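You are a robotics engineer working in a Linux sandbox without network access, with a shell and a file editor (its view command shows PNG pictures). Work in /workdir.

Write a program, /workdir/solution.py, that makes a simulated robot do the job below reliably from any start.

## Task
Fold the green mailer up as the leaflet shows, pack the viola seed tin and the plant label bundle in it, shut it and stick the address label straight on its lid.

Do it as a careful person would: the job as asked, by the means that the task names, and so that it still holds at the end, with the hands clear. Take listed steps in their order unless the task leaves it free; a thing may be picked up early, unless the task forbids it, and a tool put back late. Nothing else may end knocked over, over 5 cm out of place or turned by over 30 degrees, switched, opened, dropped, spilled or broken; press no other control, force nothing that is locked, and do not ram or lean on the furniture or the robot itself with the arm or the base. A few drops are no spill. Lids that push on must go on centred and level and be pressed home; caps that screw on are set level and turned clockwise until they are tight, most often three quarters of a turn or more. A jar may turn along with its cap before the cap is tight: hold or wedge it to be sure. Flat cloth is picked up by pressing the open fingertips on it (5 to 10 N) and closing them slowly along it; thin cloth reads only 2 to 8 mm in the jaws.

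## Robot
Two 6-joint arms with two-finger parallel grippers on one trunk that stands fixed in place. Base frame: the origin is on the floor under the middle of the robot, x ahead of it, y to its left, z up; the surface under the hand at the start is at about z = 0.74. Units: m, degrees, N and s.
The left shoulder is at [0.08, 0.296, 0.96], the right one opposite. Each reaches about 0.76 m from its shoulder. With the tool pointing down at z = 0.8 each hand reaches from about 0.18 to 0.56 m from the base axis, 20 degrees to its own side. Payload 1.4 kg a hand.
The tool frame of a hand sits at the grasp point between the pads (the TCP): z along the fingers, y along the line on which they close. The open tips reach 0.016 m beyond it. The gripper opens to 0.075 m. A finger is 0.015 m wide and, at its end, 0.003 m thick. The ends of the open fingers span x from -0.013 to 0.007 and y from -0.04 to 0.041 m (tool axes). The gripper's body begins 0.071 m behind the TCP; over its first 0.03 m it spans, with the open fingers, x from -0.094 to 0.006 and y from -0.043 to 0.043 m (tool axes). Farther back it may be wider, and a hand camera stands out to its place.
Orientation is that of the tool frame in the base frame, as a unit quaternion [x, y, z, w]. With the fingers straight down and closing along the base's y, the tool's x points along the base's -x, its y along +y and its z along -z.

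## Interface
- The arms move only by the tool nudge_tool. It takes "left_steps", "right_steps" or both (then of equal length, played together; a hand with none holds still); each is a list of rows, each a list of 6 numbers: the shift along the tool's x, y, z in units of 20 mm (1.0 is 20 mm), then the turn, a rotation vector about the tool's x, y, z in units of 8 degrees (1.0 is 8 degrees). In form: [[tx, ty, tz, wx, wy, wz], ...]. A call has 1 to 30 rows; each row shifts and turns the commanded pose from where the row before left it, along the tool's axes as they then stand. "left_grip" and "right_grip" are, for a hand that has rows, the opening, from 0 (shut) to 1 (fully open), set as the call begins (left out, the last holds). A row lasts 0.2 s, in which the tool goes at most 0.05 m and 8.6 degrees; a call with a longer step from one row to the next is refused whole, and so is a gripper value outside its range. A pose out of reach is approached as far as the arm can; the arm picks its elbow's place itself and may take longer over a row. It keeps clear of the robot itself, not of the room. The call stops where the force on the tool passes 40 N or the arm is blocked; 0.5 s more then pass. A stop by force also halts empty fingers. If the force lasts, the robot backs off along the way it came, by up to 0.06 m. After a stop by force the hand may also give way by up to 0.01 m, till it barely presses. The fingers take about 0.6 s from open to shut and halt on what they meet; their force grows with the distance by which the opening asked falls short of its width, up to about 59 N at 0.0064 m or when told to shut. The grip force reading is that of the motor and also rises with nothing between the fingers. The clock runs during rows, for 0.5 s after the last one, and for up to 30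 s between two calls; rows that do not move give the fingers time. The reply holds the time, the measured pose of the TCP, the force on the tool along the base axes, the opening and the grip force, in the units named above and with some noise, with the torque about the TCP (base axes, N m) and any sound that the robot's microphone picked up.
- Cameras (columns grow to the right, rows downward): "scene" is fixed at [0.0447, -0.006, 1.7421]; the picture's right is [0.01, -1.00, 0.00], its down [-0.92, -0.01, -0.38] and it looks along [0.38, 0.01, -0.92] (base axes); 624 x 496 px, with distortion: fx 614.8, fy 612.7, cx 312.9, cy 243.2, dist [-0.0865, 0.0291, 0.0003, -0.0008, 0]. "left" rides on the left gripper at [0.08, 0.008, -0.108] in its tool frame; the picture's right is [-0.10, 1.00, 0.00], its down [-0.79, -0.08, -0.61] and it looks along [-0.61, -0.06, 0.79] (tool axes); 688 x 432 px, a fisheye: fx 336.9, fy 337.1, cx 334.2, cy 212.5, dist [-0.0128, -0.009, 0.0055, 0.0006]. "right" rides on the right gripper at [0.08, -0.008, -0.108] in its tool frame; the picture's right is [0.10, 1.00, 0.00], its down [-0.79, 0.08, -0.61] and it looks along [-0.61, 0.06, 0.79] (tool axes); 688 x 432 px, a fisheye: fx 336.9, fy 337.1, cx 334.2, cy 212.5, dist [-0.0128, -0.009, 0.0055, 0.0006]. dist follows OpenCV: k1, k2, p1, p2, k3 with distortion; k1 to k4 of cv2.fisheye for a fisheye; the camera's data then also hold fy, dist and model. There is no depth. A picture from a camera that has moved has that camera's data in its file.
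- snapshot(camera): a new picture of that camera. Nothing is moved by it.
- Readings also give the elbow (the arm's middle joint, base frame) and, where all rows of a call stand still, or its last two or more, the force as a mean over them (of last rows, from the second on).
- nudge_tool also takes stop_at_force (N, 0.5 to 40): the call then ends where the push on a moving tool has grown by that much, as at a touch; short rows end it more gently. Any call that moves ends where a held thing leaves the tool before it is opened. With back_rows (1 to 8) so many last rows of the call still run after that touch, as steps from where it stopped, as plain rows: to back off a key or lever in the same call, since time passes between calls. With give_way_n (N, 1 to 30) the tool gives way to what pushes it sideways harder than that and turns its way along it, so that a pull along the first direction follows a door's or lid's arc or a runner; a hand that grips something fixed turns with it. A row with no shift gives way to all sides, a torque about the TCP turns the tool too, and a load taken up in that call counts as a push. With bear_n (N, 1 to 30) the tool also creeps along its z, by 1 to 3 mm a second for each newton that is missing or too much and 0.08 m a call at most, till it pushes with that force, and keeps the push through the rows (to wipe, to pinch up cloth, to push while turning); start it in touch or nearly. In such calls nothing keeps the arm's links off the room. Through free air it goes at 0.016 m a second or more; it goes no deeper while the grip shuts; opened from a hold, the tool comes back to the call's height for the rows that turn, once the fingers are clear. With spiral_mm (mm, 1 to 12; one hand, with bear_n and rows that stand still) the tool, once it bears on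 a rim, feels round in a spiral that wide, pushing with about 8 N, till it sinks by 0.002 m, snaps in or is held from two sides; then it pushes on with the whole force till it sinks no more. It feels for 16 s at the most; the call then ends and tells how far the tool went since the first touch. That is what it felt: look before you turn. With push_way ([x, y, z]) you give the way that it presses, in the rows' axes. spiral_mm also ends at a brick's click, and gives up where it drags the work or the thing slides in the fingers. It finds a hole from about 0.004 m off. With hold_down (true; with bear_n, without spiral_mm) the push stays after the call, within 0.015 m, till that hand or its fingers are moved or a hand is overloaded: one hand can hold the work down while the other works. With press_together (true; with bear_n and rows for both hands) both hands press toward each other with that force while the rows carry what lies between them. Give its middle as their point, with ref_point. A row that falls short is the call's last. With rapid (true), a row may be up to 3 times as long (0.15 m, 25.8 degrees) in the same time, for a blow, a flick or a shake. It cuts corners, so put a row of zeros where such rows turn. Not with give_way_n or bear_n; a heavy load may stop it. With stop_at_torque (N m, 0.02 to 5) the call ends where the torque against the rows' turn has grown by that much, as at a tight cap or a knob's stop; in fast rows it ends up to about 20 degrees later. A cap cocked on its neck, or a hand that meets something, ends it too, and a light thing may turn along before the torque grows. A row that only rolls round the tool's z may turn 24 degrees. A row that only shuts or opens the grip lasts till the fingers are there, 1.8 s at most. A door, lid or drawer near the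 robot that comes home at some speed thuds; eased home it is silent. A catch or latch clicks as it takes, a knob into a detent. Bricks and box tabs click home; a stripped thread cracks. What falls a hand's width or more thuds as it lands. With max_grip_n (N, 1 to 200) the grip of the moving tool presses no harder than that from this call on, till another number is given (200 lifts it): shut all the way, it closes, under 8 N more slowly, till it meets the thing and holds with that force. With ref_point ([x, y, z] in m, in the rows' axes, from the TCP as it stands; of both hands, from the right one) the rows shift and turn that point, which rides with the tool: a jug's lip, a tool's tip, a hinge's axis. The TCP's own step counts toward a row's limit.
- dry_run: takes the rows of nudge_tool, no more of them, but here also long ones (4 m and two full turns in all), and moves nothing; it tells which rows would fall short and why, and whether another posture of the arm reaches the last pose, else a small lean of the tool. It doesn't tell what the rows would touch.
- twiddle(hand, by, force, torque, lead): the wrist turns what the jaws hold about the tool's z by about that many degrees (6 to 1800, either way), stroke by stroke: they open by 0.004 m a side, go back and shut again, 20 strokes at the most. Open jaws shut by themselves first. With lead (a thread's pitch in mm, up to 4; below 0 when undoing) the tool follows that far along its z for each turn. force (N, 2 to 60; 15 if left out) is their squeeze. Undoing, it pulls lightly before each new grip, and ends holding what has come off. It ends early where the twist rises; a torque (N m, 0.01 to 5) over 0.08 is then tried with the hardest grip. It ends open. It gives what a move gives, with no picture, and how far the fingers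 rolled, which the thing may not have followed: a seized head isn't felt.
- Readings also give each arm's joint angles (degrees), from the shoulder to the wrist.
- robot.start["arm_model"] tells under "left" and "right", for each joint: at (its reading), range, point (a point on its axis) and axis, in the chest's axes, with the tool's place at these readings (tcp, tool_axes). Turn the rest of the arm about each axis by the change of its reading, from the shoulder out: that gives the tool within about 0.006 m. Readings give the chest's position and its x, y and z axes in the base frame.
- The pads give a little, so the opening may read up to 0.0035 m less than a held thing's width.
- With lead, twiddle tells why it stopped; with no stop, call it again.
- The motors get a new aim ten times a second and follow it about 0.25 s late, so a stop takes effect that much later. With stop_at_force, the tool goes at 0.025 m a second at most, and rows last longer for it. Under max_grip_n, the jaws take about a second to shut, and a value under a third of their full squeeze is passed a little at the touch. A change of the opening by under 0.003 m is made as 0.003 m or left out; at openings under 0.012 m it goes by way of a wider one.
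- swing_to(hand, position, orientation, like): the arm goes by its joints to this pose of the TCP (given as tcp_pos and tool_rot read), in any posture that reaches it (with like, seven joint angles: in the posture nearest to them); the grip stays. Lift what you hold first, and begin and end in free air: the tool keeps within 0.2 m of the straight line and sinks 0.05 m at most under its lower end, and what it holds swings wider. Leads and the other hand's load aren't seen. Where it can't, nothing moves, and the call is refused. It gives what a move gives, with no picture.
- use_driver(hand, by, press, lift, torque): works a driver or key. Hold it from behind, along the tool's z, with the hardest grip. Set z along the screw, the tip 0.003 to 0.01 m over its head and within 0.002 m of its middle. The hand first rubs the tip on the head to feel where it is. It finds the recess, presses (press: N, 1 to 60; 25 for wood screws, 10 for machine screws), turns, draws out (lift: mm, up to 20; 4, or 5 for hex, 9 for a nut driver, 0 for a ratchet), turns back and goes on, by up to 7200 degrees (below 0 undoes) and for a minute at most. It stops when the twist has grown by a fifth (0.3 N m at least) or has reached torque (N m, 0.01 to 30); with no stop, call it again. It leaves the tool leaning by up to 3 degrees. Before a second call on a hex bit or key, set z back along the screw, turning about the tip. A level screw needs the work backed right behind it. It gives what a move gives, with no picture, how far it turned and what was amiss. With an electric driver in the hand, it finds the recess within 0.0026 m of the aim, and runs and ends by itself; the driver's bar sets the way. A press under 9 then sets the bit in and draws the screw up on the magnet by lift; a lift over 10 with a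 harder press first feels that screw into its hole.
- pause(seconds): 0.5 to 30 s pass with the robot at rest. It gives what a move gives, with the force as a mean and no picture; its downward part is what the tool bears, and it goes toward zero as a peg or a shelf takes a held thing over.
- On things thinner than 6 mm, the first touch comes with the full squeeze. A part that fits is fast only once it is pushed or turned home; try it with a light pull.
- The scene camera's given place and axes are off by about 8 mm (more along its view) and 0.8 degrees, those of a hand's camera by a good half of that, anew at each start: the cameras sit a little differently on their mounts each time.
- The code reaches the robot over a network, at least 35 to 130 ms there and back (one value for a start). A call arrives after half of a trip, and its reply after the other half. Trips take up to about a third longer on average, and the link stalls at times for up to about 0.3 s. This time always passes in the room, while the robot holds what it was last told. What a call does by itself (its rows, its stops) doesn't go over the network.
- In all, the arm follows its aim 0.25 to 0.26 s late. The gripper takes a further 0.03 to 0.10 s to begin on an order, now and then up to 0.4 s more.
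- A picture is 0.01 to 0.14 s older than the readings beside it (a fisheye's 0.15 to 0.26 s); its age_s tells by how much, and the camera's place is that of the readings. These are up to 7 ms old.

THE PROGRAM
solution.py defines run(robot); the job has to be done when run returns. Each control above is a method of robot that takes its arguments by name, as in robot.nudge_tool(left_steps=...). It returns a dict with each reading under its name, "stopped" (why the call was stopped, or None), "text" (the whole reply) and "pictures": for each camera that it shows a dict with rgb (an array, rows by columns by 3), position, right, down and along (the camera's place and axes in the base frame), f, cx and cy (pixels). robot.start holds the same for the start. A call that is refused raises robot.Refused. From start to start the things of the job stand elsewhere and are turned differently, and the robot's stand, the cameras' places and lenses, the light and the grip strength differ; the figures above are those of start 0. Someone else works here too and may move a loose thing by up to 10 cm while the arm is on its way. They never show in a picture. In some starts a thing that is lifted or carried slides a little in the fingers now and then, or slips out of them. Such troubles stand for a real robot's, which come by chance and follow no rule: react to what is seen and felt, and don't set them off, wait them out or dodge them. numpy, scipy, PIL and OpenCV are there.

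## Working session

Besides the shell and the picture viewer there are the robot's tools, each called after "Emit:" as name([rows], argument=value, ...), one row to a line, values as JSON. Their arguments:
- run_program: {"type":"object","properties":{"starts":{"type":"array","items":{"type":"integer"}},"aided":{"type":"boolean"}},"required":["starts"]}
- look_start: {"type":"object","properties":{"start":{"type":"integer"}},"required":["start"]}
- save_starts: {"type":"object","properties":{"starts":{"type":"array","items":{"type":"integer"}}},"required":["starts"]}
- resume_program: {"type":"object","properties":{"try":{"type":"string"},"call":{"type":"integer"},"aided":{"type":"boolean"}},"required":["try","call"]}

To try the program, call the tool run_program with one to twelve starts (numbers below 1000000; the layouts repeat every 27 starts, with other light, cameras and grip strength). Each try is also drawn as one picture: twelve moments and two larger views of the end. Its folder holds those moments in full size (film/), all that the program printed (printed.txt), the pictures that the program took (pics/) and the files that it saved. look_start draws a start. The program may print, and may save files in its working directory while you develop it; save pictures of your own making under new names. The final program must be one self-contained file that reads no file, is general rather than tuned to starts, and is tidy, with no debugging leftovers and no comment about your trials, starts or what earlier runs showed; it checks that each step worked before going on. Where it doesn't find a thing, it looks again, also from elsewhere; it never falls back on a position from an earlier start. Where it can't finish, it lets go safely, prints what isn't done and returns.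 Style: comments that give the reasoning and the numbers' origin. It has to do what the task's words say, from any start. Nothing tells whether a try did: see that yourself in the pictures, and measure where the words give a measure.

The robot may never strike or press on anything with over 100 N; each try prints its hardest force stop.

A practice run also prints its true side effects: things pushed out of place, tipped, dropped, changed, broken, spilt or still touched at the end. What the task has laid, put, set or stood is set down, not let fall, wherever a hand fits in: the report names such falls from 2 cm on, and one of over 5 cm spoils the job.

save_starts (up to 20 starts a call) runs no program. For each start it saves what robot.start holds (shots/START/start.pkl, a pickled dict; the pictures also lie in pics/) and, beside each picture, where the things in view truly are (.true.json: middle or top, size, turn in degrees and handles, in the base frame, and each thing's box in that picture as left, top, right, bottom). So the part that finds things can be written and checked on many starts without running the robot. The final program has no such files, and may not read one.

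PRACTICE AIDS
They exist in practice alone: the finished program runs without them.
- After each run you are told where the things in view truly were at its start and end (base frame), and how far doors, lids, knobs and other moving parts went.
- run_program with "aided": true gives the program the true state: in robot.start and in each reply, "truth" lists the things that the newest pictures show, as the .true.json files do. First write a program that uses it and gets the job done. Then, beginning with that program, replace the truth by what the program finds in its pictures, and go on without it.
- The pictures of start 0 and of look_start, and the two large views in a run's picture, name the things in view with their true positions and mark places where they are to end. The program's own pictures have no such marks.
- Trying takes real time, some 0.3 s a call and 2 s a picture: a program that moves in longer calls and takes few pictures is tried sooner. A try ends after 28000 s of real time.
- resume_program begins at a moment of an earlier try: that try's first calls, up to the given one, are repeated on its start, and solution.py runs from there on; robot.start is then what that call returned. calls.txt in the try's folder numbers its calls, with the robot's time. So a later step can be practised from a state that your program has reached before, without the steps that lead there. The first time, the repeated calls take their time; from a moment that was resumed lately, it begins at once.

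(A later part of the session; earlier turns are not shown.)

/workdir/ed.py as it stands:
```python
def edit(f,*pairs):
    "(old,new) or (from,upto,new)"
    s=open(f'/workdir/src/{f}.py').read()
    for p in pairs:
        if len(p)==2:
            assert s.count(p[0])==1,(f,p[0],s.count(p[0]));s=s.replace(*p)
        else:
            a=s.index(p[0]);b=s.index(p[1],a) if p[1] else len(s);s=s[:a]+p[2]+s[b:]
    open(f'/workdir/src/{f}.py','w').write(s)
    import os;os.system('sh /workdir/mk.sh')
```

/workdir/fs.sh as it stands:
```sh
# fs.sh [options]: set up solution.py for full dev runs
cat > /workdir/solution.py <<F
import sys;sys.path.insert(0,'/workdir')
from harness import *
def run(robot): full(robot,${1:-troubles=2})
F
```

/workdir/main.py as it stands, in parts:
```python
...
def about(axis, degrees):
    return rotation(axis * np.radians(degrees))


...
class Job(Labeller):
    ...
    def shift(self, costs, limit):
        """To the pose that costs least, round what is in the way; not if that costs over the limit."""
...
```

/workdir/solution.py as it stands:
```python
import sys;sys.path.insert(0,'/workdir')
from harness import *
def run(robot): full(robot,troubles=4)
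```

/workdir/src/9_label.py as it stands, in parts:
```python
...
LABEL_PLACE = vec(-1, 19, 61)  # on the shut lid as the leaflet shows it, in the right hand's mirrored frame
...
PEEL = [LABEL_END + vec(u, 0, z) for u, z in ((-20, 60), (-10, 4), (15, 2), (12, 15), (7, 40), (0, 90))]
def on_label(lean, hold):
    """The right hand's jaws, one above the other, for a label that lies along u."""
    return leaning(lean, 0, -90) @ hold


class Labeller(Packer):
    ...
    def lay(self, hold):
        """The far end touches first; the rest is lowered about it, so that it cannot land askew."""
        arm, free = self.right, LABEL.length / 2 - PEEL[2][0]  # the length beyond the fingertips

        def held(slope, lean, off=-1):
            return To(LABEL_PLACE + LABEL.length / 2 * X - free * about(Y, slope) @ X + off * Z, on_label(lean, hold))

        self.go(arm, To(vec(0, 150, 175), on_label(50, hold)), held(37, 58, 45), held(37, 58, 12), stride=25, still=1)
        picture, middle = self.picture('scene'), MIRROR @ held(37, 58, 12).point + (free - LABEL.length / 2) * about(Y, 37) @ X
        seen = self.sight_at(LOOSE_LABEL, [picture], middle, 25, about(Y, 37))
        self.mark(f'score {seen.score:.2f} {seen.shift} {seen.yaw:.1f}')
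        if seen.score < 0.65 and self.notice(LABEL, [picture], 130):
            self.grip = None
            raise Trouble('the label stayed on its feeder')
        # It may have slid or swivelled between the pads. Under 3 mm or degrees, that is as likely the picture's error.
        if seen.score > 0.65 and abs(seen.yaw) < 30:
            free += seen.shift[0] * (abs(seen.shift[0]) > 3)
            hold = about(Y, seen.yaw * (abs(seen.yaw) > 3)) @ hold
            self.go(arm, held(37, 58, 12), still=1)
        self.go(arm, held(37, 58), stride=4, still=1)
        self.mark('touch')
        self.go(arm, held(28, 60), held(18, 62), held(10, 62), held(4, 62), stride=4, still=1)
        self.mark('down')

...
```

```bash
cd /workdir && python - <<'E'
from ed import edit
edit('9_label',
("        arm, free = self.right, LABEL.length / 2 - PEEL[2][0]  # the length beyond the fingertips\n",
 "        arm, free, aside = self.right, LABEL.length / 2 - PEEL[2][0], 0  # free is the length beyond the fingertips\n"),
("return To(LABEL_PLACE + LABEL.length / 2 * X - free * about(Y, slope) @ X + off * Z, on_label(lean, hold))",
 "return To(LABEL_PLACE + vec(LABEL.length / 2, aside, off) - free * about(Y, slope) @ X, on_label(lean, hold))"),
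("        # It may have slid or swivelled","            self.go(arm, held(37, 58, 12), still=1)",
"""        # It may have slid or swivelled between the pads. A turn of under 3 degrees is as likely the picture's error.
        if seen.score > 0.65 and abs(seen.yaw) < 30:
            swivel = seen.yaw * (abs(seen.yaw) > 3)
            hold, aside = about(Y, swivel) @ hold, seen.shift[1] - (free - LABEL.length / 2) * np.sin(np.radians(swivel))
            free += 0.8 * seen.shift[0]
"""))
E
sed -n '/def lay/,/def let_go_of/p' src/9_label.py; sh fs.sh troubles=4; rm -rf runs/0[0-9][0-9]_*/pics runs/10[0-2]_*/pics
```

```text
    def lay(self, hold):
        """The far end touches first; the rest is lowered about it, so that it cannot land askew."""
        arm, free, aside = self.right, LABEL.length / 2 - PEEL[2][0], 0  # free is the length beyond the fingertips

        def held(slope, lean, off=-1):
            return To(LABEL_PLACE + vec(LABEL.length / 2, aside, off) - free * about(Y, slope) @ X, on_label(lean, hold))

        self.go(arm, To(vec(0, 150, 175), on_label(50, hold)), held(37, 58, 45), held(37, 58, 12), stride=25, still=1)
        picture, middle = self.picture('scene'), MIRROR @ held(37, 58, 12).point + (free - LABEL.length / 2) * about(Y, 37) @ X
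        seen = self.sight_at(LOOSE_LABEL, [picture], middle, 25, about(Y, 37))
        self.mark(f'score {seen.score:.2f} {seen.shift} {seen.yaw:.1f}')
        if seen.score < 0.65 and self.notice(LABEL, [picture], 130):
            self.grip = None
            raise Trouble('the label stayed on its feeder')
        # It may have slid or swivelled between the pads. A turn of under 3 degrees is as likely the picture's error.
        if seen.score > 0.65 and abs(seen.yaw) < 30:
            swivel = seen.yaw * (abs(seen.yaw) > 3)
            hold, aside = about(Y, swivel) @ hold, seen.shift[1] - (free - LABEL.length / 2) * np.sin(np.radians(swivel))
            free += 0.8 * seen.shift[0]
            self.go(arm, held(37, 58, 12), still=1)
        self.go(arm, held(37, 58), stride=4, still=1)
        self.mark('touch')
        self.go(arm, held(28, 60), held(18, 62), held(10, 62), held(4, 62), stride=4, still=1)
        self.mark('down')

    def let_go_of_label(self):
```

Emit:
run_program(starts=[29,44,47,52,28,31,37,38,43,49], aided=true)

```text
start 29: the program ran to its end; ended at 1176 s after 603 calls; force stops 0; side effects: none; picture: runs/115_start29/film.png
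truly, at the start (base frame, m): green mailer middle [0.365, -0.032, 0.741], turned -77.0 degrees; viola seed tin middle [0.429, 0.368, 0.748], turned -160.0 degrees; green mailer inside top [0.369, -0.031, 0.743], turned -77.0 degrees; plant label bundle middle [0.458, 0.235, 0.748], turned 170.0 degrees; address label middle [0.461, -0.363, 0.815], turned -71.0 degrees; green mailer left wall top middle [0.329, 0.122, 0.741], turned to 0.0 degrees (shut 90.0, open 0.0); green mailer left inner wall middle [0.321, 0.154, 0.741], turned to 0.0 degrees (shut 90.0, open 0.0); green mailer left outer wall middle [0.337, 0.089, 0.741], turned to -0.0 degrees (shut 90.0, open 0.0); green mailer left front ear middle [0.259, 0.059, 0.741], turned to -0.0 degrees (shut 90.0, open 0.0); green mailer left back ear middle [0.42, 0.097, 0.741], turned to 0.0 degrees (shut 90.0, open 0.0); green mailer front wall middle [0.284, -0.051, 0.741], turned to 0.0 degrees (shut 90.0, open 0.0); green mailer right front ear middle [0.311, -0.161, 0.741], turned to -0.0 degrees (shut 90.0, open 0.0); green mailer right outer wall middle [0.394, -0.153, 0.741], turned to -0.0 degrees (shut 90.0, open 0.0); green mailer back wall middle [0.447, -0.013, 0.741], turned to -0.0 degrees (shut 90.0, open 0.0); green mailer left lid wing middle [0.503, 0.108, 0.741], turned to 0.0 degrees (shut 90.0, open 0.0); green mailer right wall top middle [0.401, -0.186, 0.741], turned to 0.0 degrees (shut 90.0, open 0.0)
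truly, at the end (base frame, m): address label middle [0.431, -0.027, 0.802], turned -86.0 degrees; green mailer right wall top middle [0.428, -0.098, 0.802], turned to 91.5 degrees (shut 90.0, open 0.0); green mailer left wall top middle [0.424, 0.082, 0.803], turned to 80.7 degrees (shut 90.0, open 0.0); green mailer right outer wall middle [0.428, -0.102, 0.772], turned to 89.6 degrees (shut 90.0, open 0.0); green mailer left outer wall middle [0.424, 0.085, 0.772], turned to 89.6 degrees (shut 90.0, open 0.0); green mailer right lid wing middle [0.429, -0.09, 0.778], turned to 89.0 degrees (shut 90.0, open 0.0); green mailer right inner wall middle [0.428, -0.094, 0.772], turned to 87.8 degrees (shut 90.0, open 0.0); green mailer left inner wall middle [0.424, 0.078, 0.774], turned to 98.5 degrees (shut 90.0, open 0.0); green mailer left lid wing middle [0.426, 0.074, 0.778], turned to 89.1 degrees (shut 90.0, open 0.0); label feeder middle [0.499, -0.349, 0.777], turned -71.0 degrees; green mailer lid middle [0.427, -0.008, 0.8], turned to 91.4 degrees (shut 90.0, open 0.0); green mailer front wall middle [0.372, -0.009, 0.772], turned to 89.3 degrees (shut 90.0, open 0.0); green mailer back wall middle [0.479, -0.007, 0.772], turned to 91.1 degrees (shut 90.0, open 0.0); cover card middle [0.408, 0.535, 0.751], turned -89.0 degrees; batten rest middle [0.456, 0.535, 0.744], turned -90.0 degrees; pink blotter middle [0.323, 0.535, 0.751], turned -91.0 degrees
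truly, parts that move: green mailer left wall top turns from 90 (shut) to 0 (open) degrees: 0 at the start, -1 to 83.5 on the way, 80.7 at the end; green mailer left inner wall turns from 90 (shut) to 0 (open) degrees: 0 at the start, -0.1 to 110.3 on the way, 98.5 at the end; green mailer left outer wall turns from 90 (shut) to 0 (open) degrees: -0 at the start, -7.2 to 90.5 on the way, 89.6 at the end; green mailer left front ear turns from 90 (shut) to 0 (open) degrees: -0 at the start, -33.3 to 165.4 on the way, 89.5 at the end; green mailer left back ear turns from 90 (shut) to 0 (open) degrees: 0 at the start, -27.8 to 167.1 on the way, 89.5 at the end; green mailer front wall turns from 90 (shut) to 0 (open) degrees: 0 at the start, 0 to 147.5 on the way, 89.3 at the end; green mailer right front ear turns from 90 (shut) to 0 (open) degrees: -0 at the start, -30.4 to 156.2 on the way, 89.5 at the end; green mailer right outer wall turns from 90 (shut) to 0 (open) degrees: -0 at the start, -0.1 to 90.5 on the way, 89.6 at the end
The mailer is folded, packed, shut and labelled.

start 44: the program ran to its end; ended at 1219 s after 627 calls; force stops 0; side effects: none; picture: runs/115_start44/film.png
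truly, at the start (base frame, m): green mailer middle [0.328, 0.018, 0.741], turned -81.0 degrees; viola seed tin middle [0.374, 0.387, 0.748], turned 14.0 degrees; green mailer inside top [0.332, 0.019, 0.743], turned -81.0 degrees; plant label bundle middle [0.445, 0.254, 0.748], turned 43.0 degrees; address label middle [0.491, -0.346, 0.815], turned -94.0 degrees; pink blotter middle [0.273, 0.535, 0.751], turned -91.0 degrees; green mailer right outer wall middle [0.347, -0.104, 0.741], turned to -0.0 degrees (shut 90.0, open 0.0); cover card middle [0.358, 0.535, 0.751], turned -89.0 degrees; green mailer right wall top middle [0.352, -0.138, 0.741], turned to 0.0 degrees (shut 90.0, open 0.0); green mailer right front ear middle [0.263, -0.106, 0.741], turned to -0.0 degrees (shut 90.0, open 0.0); green mailer right inner wall middle [0.357, -0.171, 0.741], turned to 0.0 degrees (shut 90.0, open 0.0); green mailer right back ear middle [0.427, -0.082, 0.741], turned to 0.0 degrees (shut 90.0, open 0.0); batten rest middle [0.405, 0.535, 0.744], turned -90.0 degrees; green mailer front wall middle [0.245, 0.006, 0.741], turned to 0.0 degrees (shut 90.0, open 0.0); thick washer middle [0.338, 0.68, 0.743], turned -90.0 degrees; blue blotter middle [0.443, 0.535, 0.751], turned -89.0 degrees
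truly, at the end (base frame, m): green mailer middle [0.374, -0.006, 0.741], turned -91.0 degrees; address label middle [0.374, -0.026, 0.802], turned -91.0 degrees; green mailer left wall top middle [0.376, 0.085, 0.803], turned to 81.7 degrees (shut 90.0, open 0.0); green mailer right wall top middle [0.373, -0.096, 0.802], turned to 92.0 degrees (shut 90.0, open 0.0); green mailer left outer wall middle [0.376, 0.088, 0.772], turned to 89.6 degrees (shut 90.0, open 0.0); green mailer right outer wall middle [0.373, -0.099, 0.772], turned to 89.6 degrees (shut 90.0, open 0.0); green mailer left inner wall middle [0.376, 0.081, 0.774], turned to 97.5 degrees (shut 90.0, open 0.0); green mailer left lid wing middle [0.377, 0.077, 0.778], turned to 89.0 degrees (shut 90.0, open 0.0); green mailer right inner wall middle [0.373, -0.092, 0.772], turned to 87.4 degrees (shut 90.0, open 0.0); green mailer right lid wing middle [0.374, -0.085, 0.778], turned to 95.4 degrees (shut 90.0, open 0.0); green mailer lid middle [0.375, -0.006, 0.8], turned to 91.5 degrees (shut 90.0, open 0.0); green mailer front wall middle [0.321, -0.005, 0.772], turned to 89.3 degrees (shut 90.0, open 0.0); green mailer back wall middle [0.427, -0.006, 0.772], turned to 91.1 degrees (shut 90.0, open 0.0); label feeder middle [0.531, -0.349, 0.777], turned -94.0 degrees; cover card middle [0.358, 0.535, 0.751], turned -89.0 degrees; batten rest middle [0.405, 0.535, 0.744], turned -90.0 degrees
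truly, parts that move: green mailer right outer wall turns from 90 (shut) to 0 (open) degrees: -0 at the start, -5 to 90.5 on the way, 89.6 at the end; green mailer right wall top turns from 90 (shut) to 0 (open) degrees: 0 at the start, -0.1 to 99.1 on the way, 92 at the end; green mailer right front ear turns from 90 (shut) to 0 (open) degrees: -0 at the start, -33.5 to 154.5 on the way, 89.5 at the end; green mailer right inner wall turns from 90 (shut) to 0 (open) degrees: 0 at the start, -0.1 to 105.1 on the way, 87.4 at the end; green mailer right back ear turns from 90 (shut) to 0 (open) degrees: 0 at the start, -27.8 to 167.7 on the way, 89.5 at the end; green mailer front wall turns from 90 (shut) to 0 (open) degrees: 0 at the start, 0 to 146.5 on the way, 89.3 at the end; green mailer left inner wall turns from 90 (shut) to 0 (open) degrees: 0 at the start, 0 to 113 on the way, 97.5 at the end; green mailer left wall top turns from 90 (shut) to 0 (open) degrees: 0 at the start, 0 to 94.6 on the way, 81.7 at the end
455 While trying to pack the label bundle: a move stopped in row 9 (left hand): the held thing left the tool.
The mailer is folded, packed, shut and labelled.

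start 47: the program ran to its end; ended at 1171 s after 595 calls; force stops 0; side effects: none; picture: runs/115_start47/film.png
truly, at the start (base frame, m): green mailer middle [0.354, -0.013, 0.741], turned -99.0 degrees; viola seed tin middle [0.385, 0.361, 0.748], turned -176.0 degrees; green mailer inside top [0.358, -0.014, 0.743], turned -99.0 degrees; plant label bundle middle [0.57, 0.198, 0.748], turned 178.0 degrees; address label middle [0.306, -0.396, 0.815], turned -65.0 degrees; green mailer right outer wall middle [0.334, -0.136, 0.741], turned to -0.0 degrees (shut 90.0, open 0.0); green mailer right wall top middle [0.328, -0.169, 0.741], turned to 0.0 degrees (shut 90.0, open 0.0); green mailer right inner wall middle [0.322, -0.202, 0.741], turned to 0.0 degrees (shut 90.0, open 0.0); green mailer right front ear middle [0.254, -0.112, 0.741], turned to -0.0 degrees (shut 90.0, open 0.0); green mailer right back ear middle [0.417, -0.139, 0.741], turned to 0.0 degrees (shut 90.0, open 0.0); green mailer left front ear middle [0.291, 0.112, 0.741], turned to -0.0 degrees (shut 90.0, open 0.0); green mailer front wall middle [0.271, 0.001, 0.741], turned to 0.0 degrees (shut 90.0, open 0.0); green mailer left outer wall middle [0.374, 0.109, 0.741], turned to -0.0 degrees (shut 90.0, open 0.0); green mailer left wall top middle [0.38, 0.142, 0.741], turned to 0.0 degrees (shut 90.0, open 0.0); green mailer left inner wall middle [0.386, 0.175, 0.741], turned to 0.0 degrees (shut 90.0, open 0.0); green mailer back wall middle [0.437, -0.027, 0.741], turned to -0.0 degrees (shut 90.0, open 0.0)
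truly, at the end (base frame, m): address label middle [0.42, -0.016, 0.802], turned -88.0 degrees; green mailer left wall top middle [0.414, 0.092, 0.803], turned to 78.2 degrees (shut 90.0, open 0.0); green mailer right wall top middle [0.425, -0.088, 0.802], turned to 92.2 degrees (shut 90.0, open 0.0); green mailer left outer wall middle [0.414, 0.095, 0.772], turned to 89.7 degrees (shut 90.0, open 0.0); green mailer right outer wall middle [0.425, -0.092, 0.772], turned to 89.6 degrees (shut 90.0, open 0.0); green mailer left inner wall middle [0.415, 0.088, 0.774], turned to 100.9 degrees (shut 90.0, open 0.0); green mailer right lid wing middle [0.426, -0.081, 0.778], turned to 89.0 degrees (shut 90.0, open 0.0); green mailer right inner wall middle [0.425, -0.085, 0.772], turned to 87.1 degrees (shut 90.0, open 0.0); label feeder middle [0.342, -0.379, 0.777], turned -65.0 degrees; green mailer lid middle [0.42, 0.002, 0.8], turned to 91.5 degrees (shut 90.0, open 0.0); green mailer front wall middle [0.366, -0.002, 0.772], turned to 89.4 degrees (shut 90.0, open 0.0); green mailer back wall middle [0.473, 0.005, 0.772], turned to 91.1 degrees (shut 90.0, open 0.0); cover card middle [0.358, 0.535, 0.751], turned -89.0 degrees; batten rest middle [0.406, 0.535, 0.744], turned -90.0 degrees; blue blotter middle [0.443, 0.535, 0.751], turned -89.0 degrees; pink blotter middle [0.273, 0.535, 0.751], turned -91.0 degrees
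truly, parts that move: green mailer right outer wall turns from 90 (shut) to 0 (open) degrees: -0 at the start, -0.7 to 90.4 on the way, 89.6 at the end; green mailer right wall top turns from 90 (shut) to 0 (open) degrees: 0 at the start, 0 to 99.4 on the way, 92.2 at the end; green mailer right inner wall turns from 90 (shut) to 0 (open) degrees: 0 at the start, 0 to 107.7 on the way, 87.1 at the end; green mailer right front ear turns from 90 (shut) to 0 (open) degrees: -0 at the start, -29.6 to 147.1 on the way, 89.5 at the end; green mailer right back ear turns from 90 (shut) to 0 (open) degrees: 0 at the start, -26.7 to 166.2 on the way, 89.5 at the end; green mailer left front ear turns from 90 (shut) to 0 (open) degrees: -0 at the start, -34.7 to 162.5 on the way, 89.5 at the end; green mailer front wall turns from 90 (shut) to 0 (open) degrees: 0 at the start, 0 to 147.4 on the way, 89.4 at the end; green mailer left outer wall turns from 90 (shut) to 0 (open) degrees: -0 at the start, -5.5 to 90.4 on the way, 89.7 at the end
The mailer is folded, packed, shut and labelled.

start 52: the program ran to its end; ended at 1224 s after 607 calls; force stops 0; side effects: none; picture: runs/115_start52/film.png
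truly, at the start (base frame, m): green mailer middle [0.319, -0.019, 0.741], turned -69.0 degrees; viola seed tin middle [0.472, 0.281, 0.748], turned -87.0 degrees; green mailer inside top [0.322, -0.018, 0.743], turned -69.0 degrees; plant label bundle middle [0.269, 0.278, 0.748], turned -33.0 degrees; address label middle [0.48, -0.334, 0.815], turned -57.0 degrees; green mailer front wall middle [0.241, -0.05, 0.741], turned to 0.0 degrees (shut 90.0, open 0.0); green mailer left wall top middle [0.261, 0.128, 0.741], turned to 0.0 degrees (shut 90.0, open 0.0); green mailer left inner wall middle [0.249, 0.159, 0.741], turned to 0.0 degrees (shut 90.0, open 0.0); green mailer left outer wall middle [0.273, 0.096, 0.741], turned to -0.0 degrees (shut 90.0, open 0.0); green mailer left back ear middle [0.354, 0.117, 0.741], turned to 0.0 degrees (shut 90.0, open 0.0); green mailer right front ear middle [0.283, -0.155, 0.741], turned to -0.0 degrees (shut 90.0, open 0.0); green mailer right outer wall middle [0.364, -0.134, 0.741], turned to -0.0 degrees (shut 90.0, open 0.0); green mailer left front ear middle [0.2, 0.056, 0.741], turned to -0.0 degrees (shut 90.0, open 0.0); green mailer left lid wing middle [0.435, 0.139, 0.741], turned to 0.0 degrees (shut 90.0, open 0.0); green mailer right wall top middle [0.376, -0.166, 0.741], turned to 0.0 degrees (shut 90.0, open 0.0); green mailer back wall middle [0.397, 0.012, 0.741], turned to -0.0 degrees (shut 90.0, open 0.0)
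truly, at the end (base frame, m): address label middle [0.422, -0.044, 0.802], turned -84.0 degrees; green mailer left wall top middle [0.405, 0.065, 0.803], turned to 81.3 degrees (shut 90.0, open 0.0); green mailer right wall top middle [0.426, -0.114, 0.802], turned to 91.7 degrees (shut 90.0, open 0.0); green mailer right outer wall middle [0.426, -0.118, 0.772], turned to 89.6 degrees (shut 90.0, open 0.0); green mailer left outer wall middle [0.404, 0.068, 0.772], turned to 89.6 degrees (shut 90.0, open 0.0); green mailer left inner wall middle [0.405, 0.061, 0.774], turned to 98.0 degrees (shut 90.0, open 0.0); green mailer left lid wing middle [0.407, 0.057, 0.778], turned to 89.0 degrees (shut 90.0, open 0.0); green mailer right lid wing middle [0.426, -0.107, 0.778], turned to 89.0 degrees (shut 90.0, open 0.0); green mailer right inner wall middle [0.425, -0.111, 0.772], turned to 87.6 degrees (shut 90.0, open 0.0); label feeder middle [0.514, -0.312, 0.777], turned -57.0 degrees; green mailer lid middle [0.416, -0.025, 0.8], turned to 91.5 degrees (shut 90.0, open 0.0); green mailer front wall middle [0.362, -0.031, 0.772], turned to 89.4 degrees (shut 90.0, open 0.0); green mailer tuck flap middle [0.365, -0.031, 0.771], turned to 88.1 degrees (shut 90.0, open 0.0); green mailer back wall middle [0.468, -0.019, 0.772], turned to 91.1 degrees (shut 90.0, open 0.0); blue blotter middle [0.393, 0.485, 0.751], turned -89.0 degrees; batten rest middle [0.356, 0.485, 0.744], turned -90.0 degrees
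truly, parts that move: green mailer front wall turns from 90 (shut) to 0 (open) degrees: 0 at the start, 0 to 146.1 on the way, 89.4 at the end; green mailer left wall top turns from 90 (shut) to 0 (open) degrees: 0 at the start, -0.1 to 91.7 on the way, 81.3 at the end; green mailer left inner wall turns from 90 (shut) to 0 (open) degrees: 0 at the start, -0.1 to 110.5 on the way, 98 at the end; green mailer left outer wall turns from 90 (shut) to 0 (open) degrees: -0 at the start, -4.5 to 90.4 on the way, 89.6 at the end; green mailer left back ear turns from 90 (shut) to 0 (open) degrees: 0 at the start, -27.8 to 159.7 on the way, 89.5 at the end; green mailer right front ear turns from 90 (shut) to 0 (open) degrees: -0 at the start, -27.2 to 154 on the way, 89.5 at the end; green mailer right outer wall turns from 90 (shut) to 0 (open) degrees: -0 at the start, -0.2 to 90.4 on the way, 89.6 at the end; green mailer left front ear turns from 90 (shut) to 0 (open) degrees: -0 at the start, -34.2 to 158.4 on the way, 89.5 at the end
The mailer is folded, packed, shut and labelled.

start 28: the program ran to its end; ended at 1158 s after 601 calls; force stops 0; side effects: none; picture: runs/115_start28/film.png
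truly, at the start (base frame, m): green mailer middle [0.343, -0.104, 0.741], turned -105.0 degrees; viola seed tin middle [0.35, 0.261, 0.748], turned -95.0 degrees; green mailer inside top [0.347, -0.105, 0.743], turned -105.0 degrees; plant label bundle middle [0.423, 0.219, 0.748], turned -75.0 degrees; address label middle [0.309, -0.447, 0.815], turned -121.0 degrees; green mailer right outer wall middle [0.312, -0.224, 0.741], turned to -0.0 degrees (shut 90.0, open 0.0); green mailer front wall middle [0.263, -0.083, 0.741], turned to 0.0 degrees (shut 90.0, open 0.0); green mailer right front ear middle [0.234, -0.192, 0.741], turned to -0.0 degrees (shut 90.0, open 0.0); green mailer right wall top middle [0.303, -0.257, 0.741], turned to 0.0 degrees (shut 90.0, open 0.0); green mailer back wall middle [0.425, -0.126, 0.741], turned to -0.0 degrees (shut 90.0, open 0.0); green mailer right back ear middle [0.394, -0.235, 0.741], turned to 0.0 degrees (shut 90.0, open 0.0); green mailer right inner wall middle [0.294, -0.289, 0.741], turned to 0.0 degrees (shut 90.0, open 0.0); green mailer left front ear middle [0.293, 0.027, 0.741], turned to -0.0 degrees (shut 90.0, open 0.0); green mailer left outer wall middle [0.375, 0.016, 0.741], turned to -0.0 degrees (shut 90.0, open 0.0); green mailer left wall top middle [0.384, 0.049, 0.741], turned to 0.0 degrees (shut 90.0, open 0.0); green mailer left inner wall middle [0.393, 0.081, 0.741], turned to 0.0 degrees (shut 90.0, open 0.0)
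truly, at the end (base frame, m): address label middle [0.387, -0.004, 0.802], turned -82.0 degrees; green mailer left wall top middle [0.381, 0.105, 0.803], turned to 84.2 degrees (shut 90.0, open 0.0); green mailer right wall top middle [0.383, -0.076, 0.802], turned to 92.0 degrees (shut 90.0, open 0.0); green mailer left outer wall middle [0.381, 0.108, 0.772], turned to 89.6 degrees (shut 90.0, open 0.0); green mailer right outer wall middle [0.383, -0.079, 0.772], turned to 89.6 degrees (shut 90.0, open 0.0); green mailer left inner wall middle [0.381, 0.101, 0.773], turned to 95.1 degrees (shut 90.0, open 0.0); green mailer left lid wing middle [0.383, 0.097, 0.778], turned to 89.0 degrees (shut 90.0, open 0.0); green mailer right lid wing middle [0.384, -0.068, 0.778], turned to 89.0 degrees (shut 90.0, open 0.0); green mailer right inner wall middle [0.383, -0.072, 0.772], turned to 87.3 degrees (shut 90.0, open 0.0); green mailer lid middle [0.382, 0.014, 0.8], turned to 91.5 degrees (shut 90.0, open 0.0); green mailer front wall middle [0.328, 0.014, 0.772], turned to 89.3 degrees (shut 90.0, open 0.0); green mailer back wall middle [0.435, 0.015, 0.772], turned to 91.1 degrees (shut 90.0, open 0.0); cover card middle [0.358, 0.435, 0.751], turned -89.0 degrees; batten rest middle [0.406, 0.435, 0.744], turned -90.0 degrees; pink blotter middle [0.273, 0.435, 0.751], turned -91.0 degrees; blue blotter middle [0.443, 0.435, 0.751], turned -89.0 degrees
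truly, parts that move: green mailer right outer wall turns from 90 (shut) to 0 (open) degrees: -0 at the start, -5.5 to 90.6 on the way, 89.6 at the end; green mailer front wall turns from 90 (shut) to 0 (open) degrees: 0 at the start, 0 to 145.7 on the way, 89.3 at the end; green mailer right front ear turns from 90 (shut) to 0 (open) degrees: -0 at the start, -32.8 to 159.7 on the way, 89.5 at the end; green mailer right wall top turns from 90 (shut) to 0 (open) degrees: 0 at the start, -0.3 to 99.2 on the way, 92 at the end; green mailer back wall turns from 90 (shut) to 0 (open) degrees: -0 at the start, -0 to 94.5 on the way, 91.1 at the end; green mailer right back ear turns from 90 (shut) to 0 (open) degrees: 0 at the start, -34.1 to 167.6 on the way, 89.5 at the end; green mailer right inner wall turns from 90 (shut) to 0 (open) degrees: 0 at the start, -0.3 to 110.4 on the way, 87.3 at the end; green mailer left front ear turns from 90 (shut) to 0 (open) degrees: -0 at the start, -26.1 to 166.4 on the way, 89.5 at the end
Not well done: the label is 5 degrees askew and 5 mm off its place.
The mailer is folded, packed, shut and labelled.

start 31: the program ran to its end; ended at 1208 s after 621 calls; force stops 0; side effects: none; picture: runs/115_start31/film.png
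truly, at the start (base frame, m): green mailer middle [0.444, -0.137, 0.741], turned -96.0 degrees; viola seed tin middle [0.356, 0.216, 0.748], turned -117.0 degrees; green mailer inside top [0.448, -0.138, 0.743], turned -96.0 degrees; plant label bundle middle [0.564, 0.184, 0.748], turned 107.0 degrees; address label middle [0.381, -0.437, 0.815], turned -118.0 degrees; green mailer right front ear middle [0.35, -0.241, 0.741], turned to -0.0 degrees (shut 90.0, open 0.0); green mailer right outer wall middle [0.431, -0.261, 0.741], turned to -0.0 degrees (shut 90.0, open 0.0); green mailer right wall top middle [0.427, -0.294, 0.741], turned to 0.0 degrees (shut 90.0, open 0.0); green mailer right inner wall middle [0.424, -0.327, 0.741], turned to 0.0 degrees (shut 90.0, open 0.0); green mailer front wall middle [0.361, -0.128, 0.741], turned to 0.0 degrees (shut 90.0, open 0.0); green mailer right back ear middle [0.514, -0.259, 0.741], turned to 0.0 degrees (shut 90.0, open 0.0); label feeder middle [0.417, -0.456, 0.777], turned -118.0 degrees; green mailer back wall middle [0.528, -0.147, 0.741], turned to -0.0 degrees (shut 90.0, open 0.0); green mailer right lid wing middle [0.599, -0.259, 0.741], turned to 0.0 degrees (shut 90.0, open 0.0); green mailer left front ear middle [0.375, -0.016, 0.741], turned to -0.0 degrees (shut 90.0, open 0.0); green mailer lid middle [0.61, -0.156, 0.741], turned to -0.0 degrees (shut 90.0, open 0.0)
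truly, at the end (base frame, m): address label middle [0.426, -0.027, 0.802], turned -95.0 degrees; green mailer left wall top middle [0.435, 0.081, 0.803], turned to 82.5 degrees (shut 90.0, open 0.0); green mailer right wall top middle [0.421, -0.099, 0.802], turned to 92.6 degrees (shut 90.0, open 0.0); green mailer left outer wall middle [0.435, 0.085, 0.772], turned to 89.6 degrees (shut 90.0, open 0.0); green mailer right outer wall middle [0.42, -0.102, 0.772], turned to 89.6 degrees (shut 90.0, open 0.0); green mailer left inner wall middle [0.434, 0.077, 0.773], turned to 96.7 degrees (shut 90.0, open 0.0); green mailer left lid wing middle [0.435, 0.073, 0.778], turned to 89.0 degrees (shut 90.0, open 0.0); green mailer right lid wing middle [0.422, -0.091, 0.778], turned to 89.0 degrees (shut 90.0, open 0.0); green mailer right inner wall middle [0.421, -0.095, 0.772], turned to 86.7 degrees (shut 90.0, open 0.0); green mailer lid middle [0.428, -0.009, 0.8], turned to 91.5 degrees (shut 90.0, open 0.0); green mailer front wall middle [0.374, -0.005, 0.772], turned to 89.3 degrees (shut 90.0, open 0.0); green mailer tuck flap middle [0.377, -0.005, 0.771], turned to 88.1 degrees (shut 90.0, open 0.0); green mailer back wall middle [0.48, -0.013, 0.772], turned to 91.1 degrees (shut 90.0, open 0.0); cover card middle [0.408, 0.435, 0.751], turned -89.0 degrees; label feeder middle [0.418, -0.455, 0.777], turned -118.0 degrees; batten rest middle [0.456, 0.435, 0.744], turned -90.0 degrees
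truly, parts that move: green mailer right front ear turns from 90 (shut) to 0 (open) degrees: -0 at the start, -33.6 to 152 on the way, 89.5 at the end; green mailer right outer wall turns from 90 (shut) to 0 (open) degrees: -0 at the start, -6.7 to 90.5 on the way, 89.6 at the end; green mailer right wall top turns from 90 (shut) to 0 (open) degrees: 0 at the start, -1 to 99.3 on the way, 92.6 at the end; green mailer right inner wall turns from 90 (shut) to 0 (open) degrees: 0 at the start, -0.3 to 109.6 on the way, 86.7 at the end; green mailer front wall turns from 90 (shut) to 0 (open) degrees: 0 at the start, 0 to 147.4 on the way, 89.3 at the end; green mailer right back ear turns from 90 (shut) to 0 (open) degrees: 0 at the start, -27.5 to 170.1 on the way, 89.5 at the end; green mailer back wall turns from 90 (shut) to 0 (open) degrees: -0 at the start, -0 to 92.2 on the way, 91.1 at the end; green mailer right lid wing turns from 90 (shut) to 0 (open) degrees: 0 at the start, -31.6 to 147.7 on the way, 89 at the end
428 While trying to pack the label bundle: the plant label bundle could not be made out from close by.
The mailer is folded, packed, shut and labelled.

start 37: the program ran to its end; ended at 1355 s after 719 calls; force stops 0; side effects: none; picture: runs/115_start37/film.png
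truly, at the start (base frame, m): green mailer middle [0.406, 0.1, 0.741], turned -77.0 degrees; viola seed tin middle [0.427, 0.393, 0.748], turned 10.0 degrees; green mailer inside top [0.41, 0.101, 0.743], turned -77.0 degrees; plant label bundle middle [0.592, 0.329, 0.748], turned -180.0 degrees; address label middle [0.574, -0.272, 0.815], turned -106.0 degrees; green mailer right front ear middle [0.35, -0.029, 0.741], turned to -0.0 degrees (shut 90.0, open 0.0); green mailer front wall middle [0.324, 0.082, 0.741], turned to -0.0 degrees (shut 90.0, open 0.0); green mailer left inner wall middle [0.364, 0.286, 0.741], turned to 0.0 degrees (shut 90.0, open 0.0); green mailer left wall top middle [0.371, 0.254, 0.741], turned to 0.0 degrees (shut 90.0, open 0.0); green mailer left outer wall middle [0.379, 0.221, 0.741], turned to -0.0 degrees (shut 90.0, open 0.0); green mailer right outer wall middle [0.433, -0.021, 0.741], turned to -0.0 degrees (shut 90.0, open 0.0); green mailer left front ear middle [0.3, 0.193, 0.741], turned to -0.0 degrees (shut 90.0, open 0.0); green mailer right wall top middle [0.44, -0.054, 0.741], turned to 0.0 degrees (shut 90.0, open 0.0); green mailer right inner wall middle [0.447, -0.087, 0.741], turned to 0.0 degrees (shut 90.0, open 0.0); green mailer left back ear middle [0.462, 0.229, 0.741], turned to 0.0 degrees (shut 90.0, open 0.0); green mailer right back ear middle [0.511, 0.007, 0.741], turned to 0.0 degrees (shut 90.0, open 0.0)
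truly, at the end (base frame, m): address label middle [0.383, -0.063, 0.802], turned -93.0 degrees; green mailer right wall top middle [0.378, -0.132, 0.802], turned to 91.9 degrees (shut 90.0, open 0.0); green mailer left wall top middle [0.389, 0.048, 0.803], turned to 81.6 degrees (shut 90.0, open 0.0); green mailer right outer wall middle [0.377, -0.135, 0.772], turned to 89.6 degrees (shut 90.0, open 0.0); green mailer left outer wall middle [0.389, 0.051, 0.772], turned to 89.6 degrees (shut 90.0, open 0.0); green mailer right lid wing middle [0.379, -0.124, 0.778], turned to 89.0 degrees (shut 90.0, open 0.0); green mailer right inner wall middle [0.378, -0.128, 0.772], turned to 87.5 degrees (shut 90.0, open 0.0); green mailer left inner wall middle [0.389, 0.044, 0.774], turned to 97.6 degrees (shut 90.0, open 0.0); green mailer left lid wing middle [0.39, 0.04, 0.778], turned to 89.0 degrees (shut 90.0, open 0.0); green mailer lid middle [0.384, -0.042, 0.8], turned to 91.5 degrees (shut 90.0, open 0.0); green mailer front wall middle [0.33, -0.039, 0.772], turned to 89.3 degrees (shut 90.0, open 0.0); green mailer tuck flap middle [0.333, -0.039, 0.771], turned to 88.1 degrees (shut 90.0, open 0.0); green mailer back wall middle [0.436, -0.045, 0.772], turned to 91.1 degrees (shut 90.0, open 0.0); label feeder middle [0.613, -0.283, 0.777], turned -106.0 degrees
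truly, parts that move: green mailer right front ear turns from 90 (shut) to 0 (open) degrees: -0 at the start, -20.2 to 136.5 on the way, 89.5 at the end; green mailer front wall turns from 90 (shut) to 0 (open) degrees: -0 at the start, -0.4 to 143.6 on the way, 89.3 at the end; green mailer left inner wall turns from 90 (shut) to 0 (open) degrees: 0 at the start, -0.2 to 110 on the way, 97.6 at the end; green mailer left wall top turns from 90 (shut) to 0 (open) degrees: 0 at the start, -0.3 to 99 on the way, 81.6 at the end; green mailer left outer wall turns from 90 (shut) to 0 (open) degrees: -0 at the start, -5.9 to 90.2 on the way, 89.6 at the end; green mailer right outer wall turns from 90 (shut) to 0 (open) degrees: -0 at the start, -0.1 to 92.1 on the way, 89.6 at the end; green mailer left front ear turns from 90 (shut) to 0 (open) degrees: -0 at the start, -33 to 159.6 on the way, 89.5 at the end; green mailer right wall top turns from 90 (shut) to 0 (open) degrees: 0 at the start, 0 to 95 on the way, 91.9 at the end
452 While trying to pack the seed tin: the viola seed tin does not show in the tray.
482 While trying to pack the seed tin: the jaws missed the viola seed tin.
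The mailer is folded, packed, shut and labelled.

start 38: the program ran to its end; ended at 1237 s after 638 calls; force stops 1, the hardest at 40 N; side effects: none; picture: runs/115_start38/film.png
truly, at the start (base frame, m): green mailer middle [0.43, -0.149, 0.741], turned -75.0 degrees; viola seed tin middle [0.385, 0.247, 0.748], turned -30.0 degrees; green mailer inside top [0.434, -0.148, 0.743], turned -75.0 degrees; plant label bundle middle [0.567, 0.11, 0.748], turned 60.0 degrees; address label middle [0.605, -0.357, 0.815], turned -64.0 degrees; green mailer left inner wall middle [0.379, 0.036, 0.741], turned to 0.0 degrees (shut 90.0, open 0.0); green mailer left front ear middle [0.321, -0.061, 0.741], turned to -0.0 degrees (shut 90.0, open 0.0); green mailer left wall top middle [0.388, 0.003, 0.741], turned to 0.0 degrees (shut 90.0, open 0.0); green mailer left outer wall middle [0.397, -0.029, 0.741], turned to -0.0 degrees (shut 90.0, open 0.0); green mailer right front ear middle [0.381, -0.28, 0.741], turned to -0.0 degrees (shut 90.0, open 0.0); green mailer front wall middle [0.35, -0.171, 0.741], turned to 0.0 degrees (shut 90.0, open 0.0); green mailer right outer wall middle [0.464, -0.268, 0.741], turned to -0.0 degrees (shut 90.0, open 0.0); green mailer left back ear middle [0.48, -0.017, 0.741], turned to 0.0 degrees (shut 90.0, open 0.0); green mailer right wall top middle [0.473, -0.301, 0.741], turned to 0.0 degrees (shut 90.0, open 0.0); green mailer right inner wall middle [0.481, -0.333, 0.741], turned to 0.0 degrees (shut 90.0, open 0.0); green mailer right back ear middle [0.54, -0.236, 0.741], turned to 0.0 degrees (shut 90.0, open 0.0)
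truly, at the end (base frame, m): address label middle [0.404, -0.044, 0.802], turned -84.0 degrees; green mailer left wall top middle [0.392, 0.064, 0.803], turned to 80.2 degrees (shut 90.0, open 0.0); green mailer right wall top middle [0.415, -0.115, 0.802], turned to 91.0 degrees (shut 90.0, open 0.0); green mailer left outer wall middle [0.391, 0.067, 0.772], turned to 89.6 degrees (shut 90.0, open 0.0); green mailer right outer wall middle [0.415, -0.119, 0.772], turned to 89.5 degrees (shut 90.0, open 0.0); green mailer left inner wall middle [0.392, 0.06, 0.774], turned to 99.1 degrees (shut 90.0, open 0.0); green mailer right inner wall middle [0.414, -0.112, 0.772], turned to 88.3 degrees (shut 90.0, open 0.0); green mailer right lid wing middle [0.415, -0.106, 0.778], turned to 92.3 degrees (shut 90.0, open 0.0); green mailer lid middle [0.404, -0.026, 0.8], turned to 91.5 degrees (shut 90.0, open 0.0); green mailer front wall middle [0.35, -0.033, 0.772], turned to 89.3 degrees (shut 90.0, open 0.0); green mailer tuck flap middle [0.353, -0.032, 0.771], turned to 88.1 degrees (shut 90.0, open 0.0); green mailer back wall middle [0.456, -0.019, 0.772], turned to 91.1 degrees (shut 90.0, open 0.0); label feeder middle [0.642, -0.339, 0.777], turned -64.0 degrees; pink blotter middle [0.373, 0.435, 0.751], turned -91.0 degrees; cover card middle [0.458, 0.435, 0.751], turned -89.0 degrees; batten rest middle [0.505, 0.435, 0.744], turned -90.0 degrees
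truly, parts that move: green mailer left inner wall turns from 90 (shut) to 0 (open) degrees: 0 at the start, -0.1 to 109.2 on the way, 99.1 at the end; green mailer left front ear turns from 90 (shut) to 0 (open) degrees: -0 at the start, -32.7 to 168.9 on the way, 89.5 at the end; green mailer left wall top turns from 90 (shut) to 0 (open) degrees: 0 at the start, -1 to 90.1 on the way, 80.2 at the end; green mailer left outer wall turns from 90 (shut) to 0 (open) degrees: -0 at the start, -0.1 to 90.3 on the way, 89.6 at the end; green mailer right front ear turns from 90 (shut) to 0 (open) degrees: -0 at the start, -35.1 to 158.5 on the way, 89.5 at the end; green mailer front wall turns from 90 (shut) to 0 (open) degrees: 0 at the start, -0.2 to 148 on the way, 89.3 at the end; green mailer right outer wall turns from 90 (shut) to 0 (open) degrees: -0 at the start, -3.7 to 90.4 on the way, 89.5 at the end; green mailer left back ear turns from 90 (shut) to 0 (open) degrees: 0 at the start, -25 to 163.9 on the way, 89.5 at the end
406 While trying to pack the seed tin: the viola seed tin slipped from the jaws.
The mailer is folded, packed, shut and labelled.

start 43: the program ran to its end; ended at 1238 s after 646 calls; force stops 4, the hardest at 41 N; side effects: sp box right side is still touched; sp box right roll is still touched; sp box right inner is still touched; picture: runs/115_start43/film.png
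truly, at the start (base frame, m): green mailer middle [0.244, 0.044, 0.741], turned -83.0 degrees; viola seed tin middle [0.441, 0.274, 0.748], turned -28.0 degrees; green mailer inside top [0.248, 0.044, 0.743], turned -83.0 degrees; plant label bundle middle [0.472, 0.398, 0.748], turned -174.0 degrees; address label middle [0.403, -0.346, 0.815], turned -64.0 degrees; green mailer right outer wall middle [0.259, -0.079, 0.741], turned to -0.0 degrees (shut 90.0, open 0.0); green mailer left back ear middle [0.312, 0.167, 0.741], turned to 0.0 degrees (shut 90.0, open 0.0); green mailer right back ear middle [0.34, -0.058, 0.741], turned to 0.0 degrees (shut 90.0, open 0.0); green mailer right wall top middle [0.264, -0.113, 0.741], turned to 0.0 degrees (shut 90.0, open 0.0); green mailer left lid wing middle [0.396, 0.168, 0.741], turned to 0.0 degrees (shut 90.0, open 0.0); green mailer right front ear middle [0.176, -0.079, 0.741], turned to -0.0 degrees (shut 90.0, open 0.0); green mailer right inner wall middle [0.268, -0.146, 0.741], turned to 0.0 degrees (shut 90.0, open 0.0); green mailer back wall middle [0.327, 0.054, 0.741], turned to -0.0 degrees (shut 90.0, open 0.0); green mailer left wall top middle [0.224, 0.2, 0.741], turned to 0.0 degrees (shut 90.0, open 0.0); green mailer left inner wall middle [0.22, 0.233, 0.741], turned to 0.0 degrees (shut 90.0, open 0.0); green mailer left outer wall middle [0.229, 0.167, 0.741], turned to -0.0 degrees (shut 90.0, open 0.0)
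truly, at the end (base frame, m): green mailer middle [0.453, 0.053, 0.741], turned -86.0 degrees; viola seed tin middle [0.438, 0.323, 0.748], turned -48.0 degrees; green mailer inside top [0.457, 0.053, 0.743], turned -86.0 degrees; plant label bundle middle [0.472, 0.398, 0.748], turned -174.0 degrees; address label middle [0.403, -0.346, 0.815], turned -64.0 degrees; green mailer right wall top middle [0.461, -0.054, 0.804], turned to 28.7 degrees (shut 90.0, open 0.0); green mailer right inner wall middle [0.459, -0.024, 0.799], turned to 91.1 degrees (shut 90.0, open 0.0); green mailer left outer wall middle [0.443, 0.176, 0.742], turned to 0.0 degrees (shut 90.0, open 0.0); green mailer left front ear middle [0.414, 0.138, 0.772], turned to 93.5 degrees (shut 90.0, open 0.0); green mailer left wall top middle [0.441, 0.21, 0.742], turned to 1.1 degrees (shut 90.0, open 0.0); green mailer right outer wall middle [0.461, -0.048, 0.771], turned to 76.3 degrees (shut 90.0, open 0.0); green mailer right front ear middle [0.428, -0.04, 0.772], turned to 88.7 degrees (shut 90.0, open 0.0); green mailer left back ear middle [0.477, 0.141, 0.771], turned to 98.4 degrees (shut 90.0, open 0.0); green mailer right back ear middle [0.49, -0.029, 0.771], turned to 103.8 degrees (shut 90.0, open 0.0); green mailer right lid wing middle [0.514, -0.047, 0.855], turned to -0.6 degrees (shut 90.0, open 0.0); green mailer left inner wall middle [0.438, 0.243, 0.742], turned to 0.1 degrees (shut 90.0, open 0.0)
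truly, parts that move: green mailer right outer wall turns from 90 (shut) to 0 (open) degrees: -0 at the start, -0.1 to 91 on the way, 76.3 at the end; green mailer left back ear turns from 90 (shut) to 0 (open) degrees: 0 at the start, -28.8 to 165.3 on the way, 98.4 at the end; green mailer right back ear turns from 90 (shut) to 0 (open) degrees: 0 at the start, -28.8 to 167.7 on the way, 103.8 at the end; green mailer right wall top turns from 90 (shut) to 0 (open) degrees: 0 at the start, 0 to 65.5 on the way, 28.7 at the end; green mailer left lid wing turns from 90 (shut) to 0 (open) degrees: 0 at the start, 0 to 96.6 on the way, 20.7 at the end; green mailer right front ear turns from 90 (shut) to 0 (open) degrees: -0 at the start, -31 to 158.3 on the way, 88.7 at the end; green mailer right inner wall turns from 90 (shut) to 0 (open) degrees: 0 at the start, -0.3 to 122.1 on the way, 91.1 at the end; green mailer back wall turns from 90 (shut) to 0 (open) degrees: -0 at the start, -0.1 to 92.3 on the way, 85.7 at the end
296 While trying to fold one side wall: a move stopped in row 10 (right hand): the force on the tool passed its limit at 41 N (the readings are from after the stop).
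419 While trying to fold one side wall: the right wall sprang open again.
524 While trying to fold one side wall: the right wall sprang open again.
604 While trying to fold one side wall: the right wall sprang open again.
646 While trying to fold one side wall: a move stopped in row 3 (right hand): the force on the tool passed its limit at 40 N (the readings are from after the stop).

start 49: the program ran to its end; ended at 1223 s after 621 calls; force stops 0; side effects: none; picture: runs/115_start49/film.png
truly, at the start (base frame, m): green mailer middle [0.375, -0.008, 0.741], turned -78.0 degrees; viola seed tin middle [0.336, 0.322, 0.748], turned 127.0 degrees; green mailer inside top [0.379, -0.007, 0.743], turned -78.0 degrees; plant label bundle middle [0.521, 0.248, 0.748], turned 28.0 degrees; address label middle [0.366, -0.43, 0.815], turned -113.0 degrees; green mailer left inner wall middle [0.334, 0.178, 0.741], turned to 0.0 degrees (shut 90.0, open 0.0); green mailer right front ear middle [0.319, -0.137, 0.741], turned to -0.0 degrees (shut 90.0, open 0.0); green mailer left wall top middle [0.341, 0.146, 0.741], turned to 0.0 degrees (shut 90.0, open 0.0); green mailer left outer wall middle [0.348, 0.113, 0.741], turned to -0.0 degrees (shut 90.0, open 0.0); green mailer right outer wall middle [0.402, -0.129, 0.741], turned to -0.0 degrees (shut 90.0, open 0.0); green mailer front wall middle [0.293, -0.026, 0.741], turned to 0.0 degrees (shut 90.0, open 0.0); green mailer left back ear middle [0.431, 0.12, 0.741], turned to 0.0 degrees (shut 90.0, open 0.0); green mailer right wall top middle [0.409, -0.162, 0.741], turned to 0.0 degrees (shut 90.0, open 0.0); green mailer left front ear middle [0.27, 0.085, 0.741], turned to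 -0.0 degrees (shut 90.0, open 0.0); green mailer right inner wall middle [0.416, -0.195, 0.741], turned to 0.0 degrees (shut 90.0, open 0.0); green mailer right back ear middle [0.48, -0.101, 0.741], turned to 0.0 degrees (shut 90.0, open 0.0)
truly, at the end (base frame, m): address label middle [0.409, -0.016, 0.802], turned -94.0 degrees; green mailer right wall top middle [0.403, -0.086, 0.802], turned to 90.6 degrees (shut 90.0, open 0.0); green mailer left wall top middle [0.415, 0.094, 0.803], turned to 78.6 degrees (shut 90.0, open 0.0); green mailer right outer wall middle [0.403, -0.089, 0.772], turned to 89.5 degrees (shut 90.0, open 0.0); green mailer left outer wall middle [0.415, 0.098, 0.772], turned to 89.7 degrees (shut 90.0, open 0.0); green mailer right lid wing middle [0.405, -0.078, 0.778], turned to 89.5 degrees (shut 90.0, open 0.0); green mailer right inner wall middle [0.403, -0.082, 0.772], turned to 88.7 degrees (shut 90.0, open 0.0); green mailer left inner wall middle [0.415, 0.091, 0.774], turned to 100.6 degrees (shut 90.0, open 0.0); green mailer lid middle [0.409, 0.004, 0.8], turned to 91.5 degrees (shut 90.0, open 0.0); green mailer tuck flap middle [0.358, 0.008, 0.771], turned to 88.1 degrees (shut 90.0, open 0.0); green mailer front wall middle [0.355, 0.008, 0.772], turned to 89.3 degrees (shut 90.0, open 0.0); green mailer back wall middle [0.462, 0.001, 0.772], turned to 91.1 degrees (shut 90.0, open 0.0); label feeder middle [0.404, -0.446, 0.777], turned -113.0 degrees; cover card middle [0.408, 0.485, 0.751], turned -89.0 degrees; batten rest middle [0.456, 0.485, 0.744], turned -90.0 degrees; pink blotter middle [0.323, 0.485, 0.751], turned -91.0 degrees
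truly, parts that move: green mailer left inner wall turns from 90 (shut) to 0 (open) degrees: 0 at the start, -0.1 to 111.9 on the way, 100.6 at the end; green mailer right front ear turns from 90 (shut) to 0 (open) degrees: -0 at the start, -34.7 to 157.3 on the way, 89.5 at the end; green mailer left wall top turns from 90 (shut) to 0 (open) degrees: 0 at the start, -0.8 to 88.7 on the way, 78.6 at the end; green mailer left outer wall turns from 90 (shut) to 0 (open) degrees: -0 at the start, -0.1 to 90.3 on the way, 89.7 at the end; green mailer right outer wall turns from 90 (shut) to 0 (open) degrees: -0 at the start, -3.4 to 90.5 on the way, 89.5 at the end; green mailer front wall turns from 90 (shut) to 0 (open) degrees: 0 at the start, -0.1 to 148.1 on the way, 89.3 at the end; green mailer left back ear turns from 90 (shut) to 0 (open) degrees: 0 at the start, -24.5 to 166.3 on the way, 89.5 at the end; green mailer right wall top turns from 90 (shut) to 0 (open) degrees: 0 at the start, -0.1 to 99 on the way, 90.6 at the end
376 While trying to pack the seed tin: the viola seed tin is not in the middle of the jaws.
The mailer is folded, packed, shut and labelled.
```

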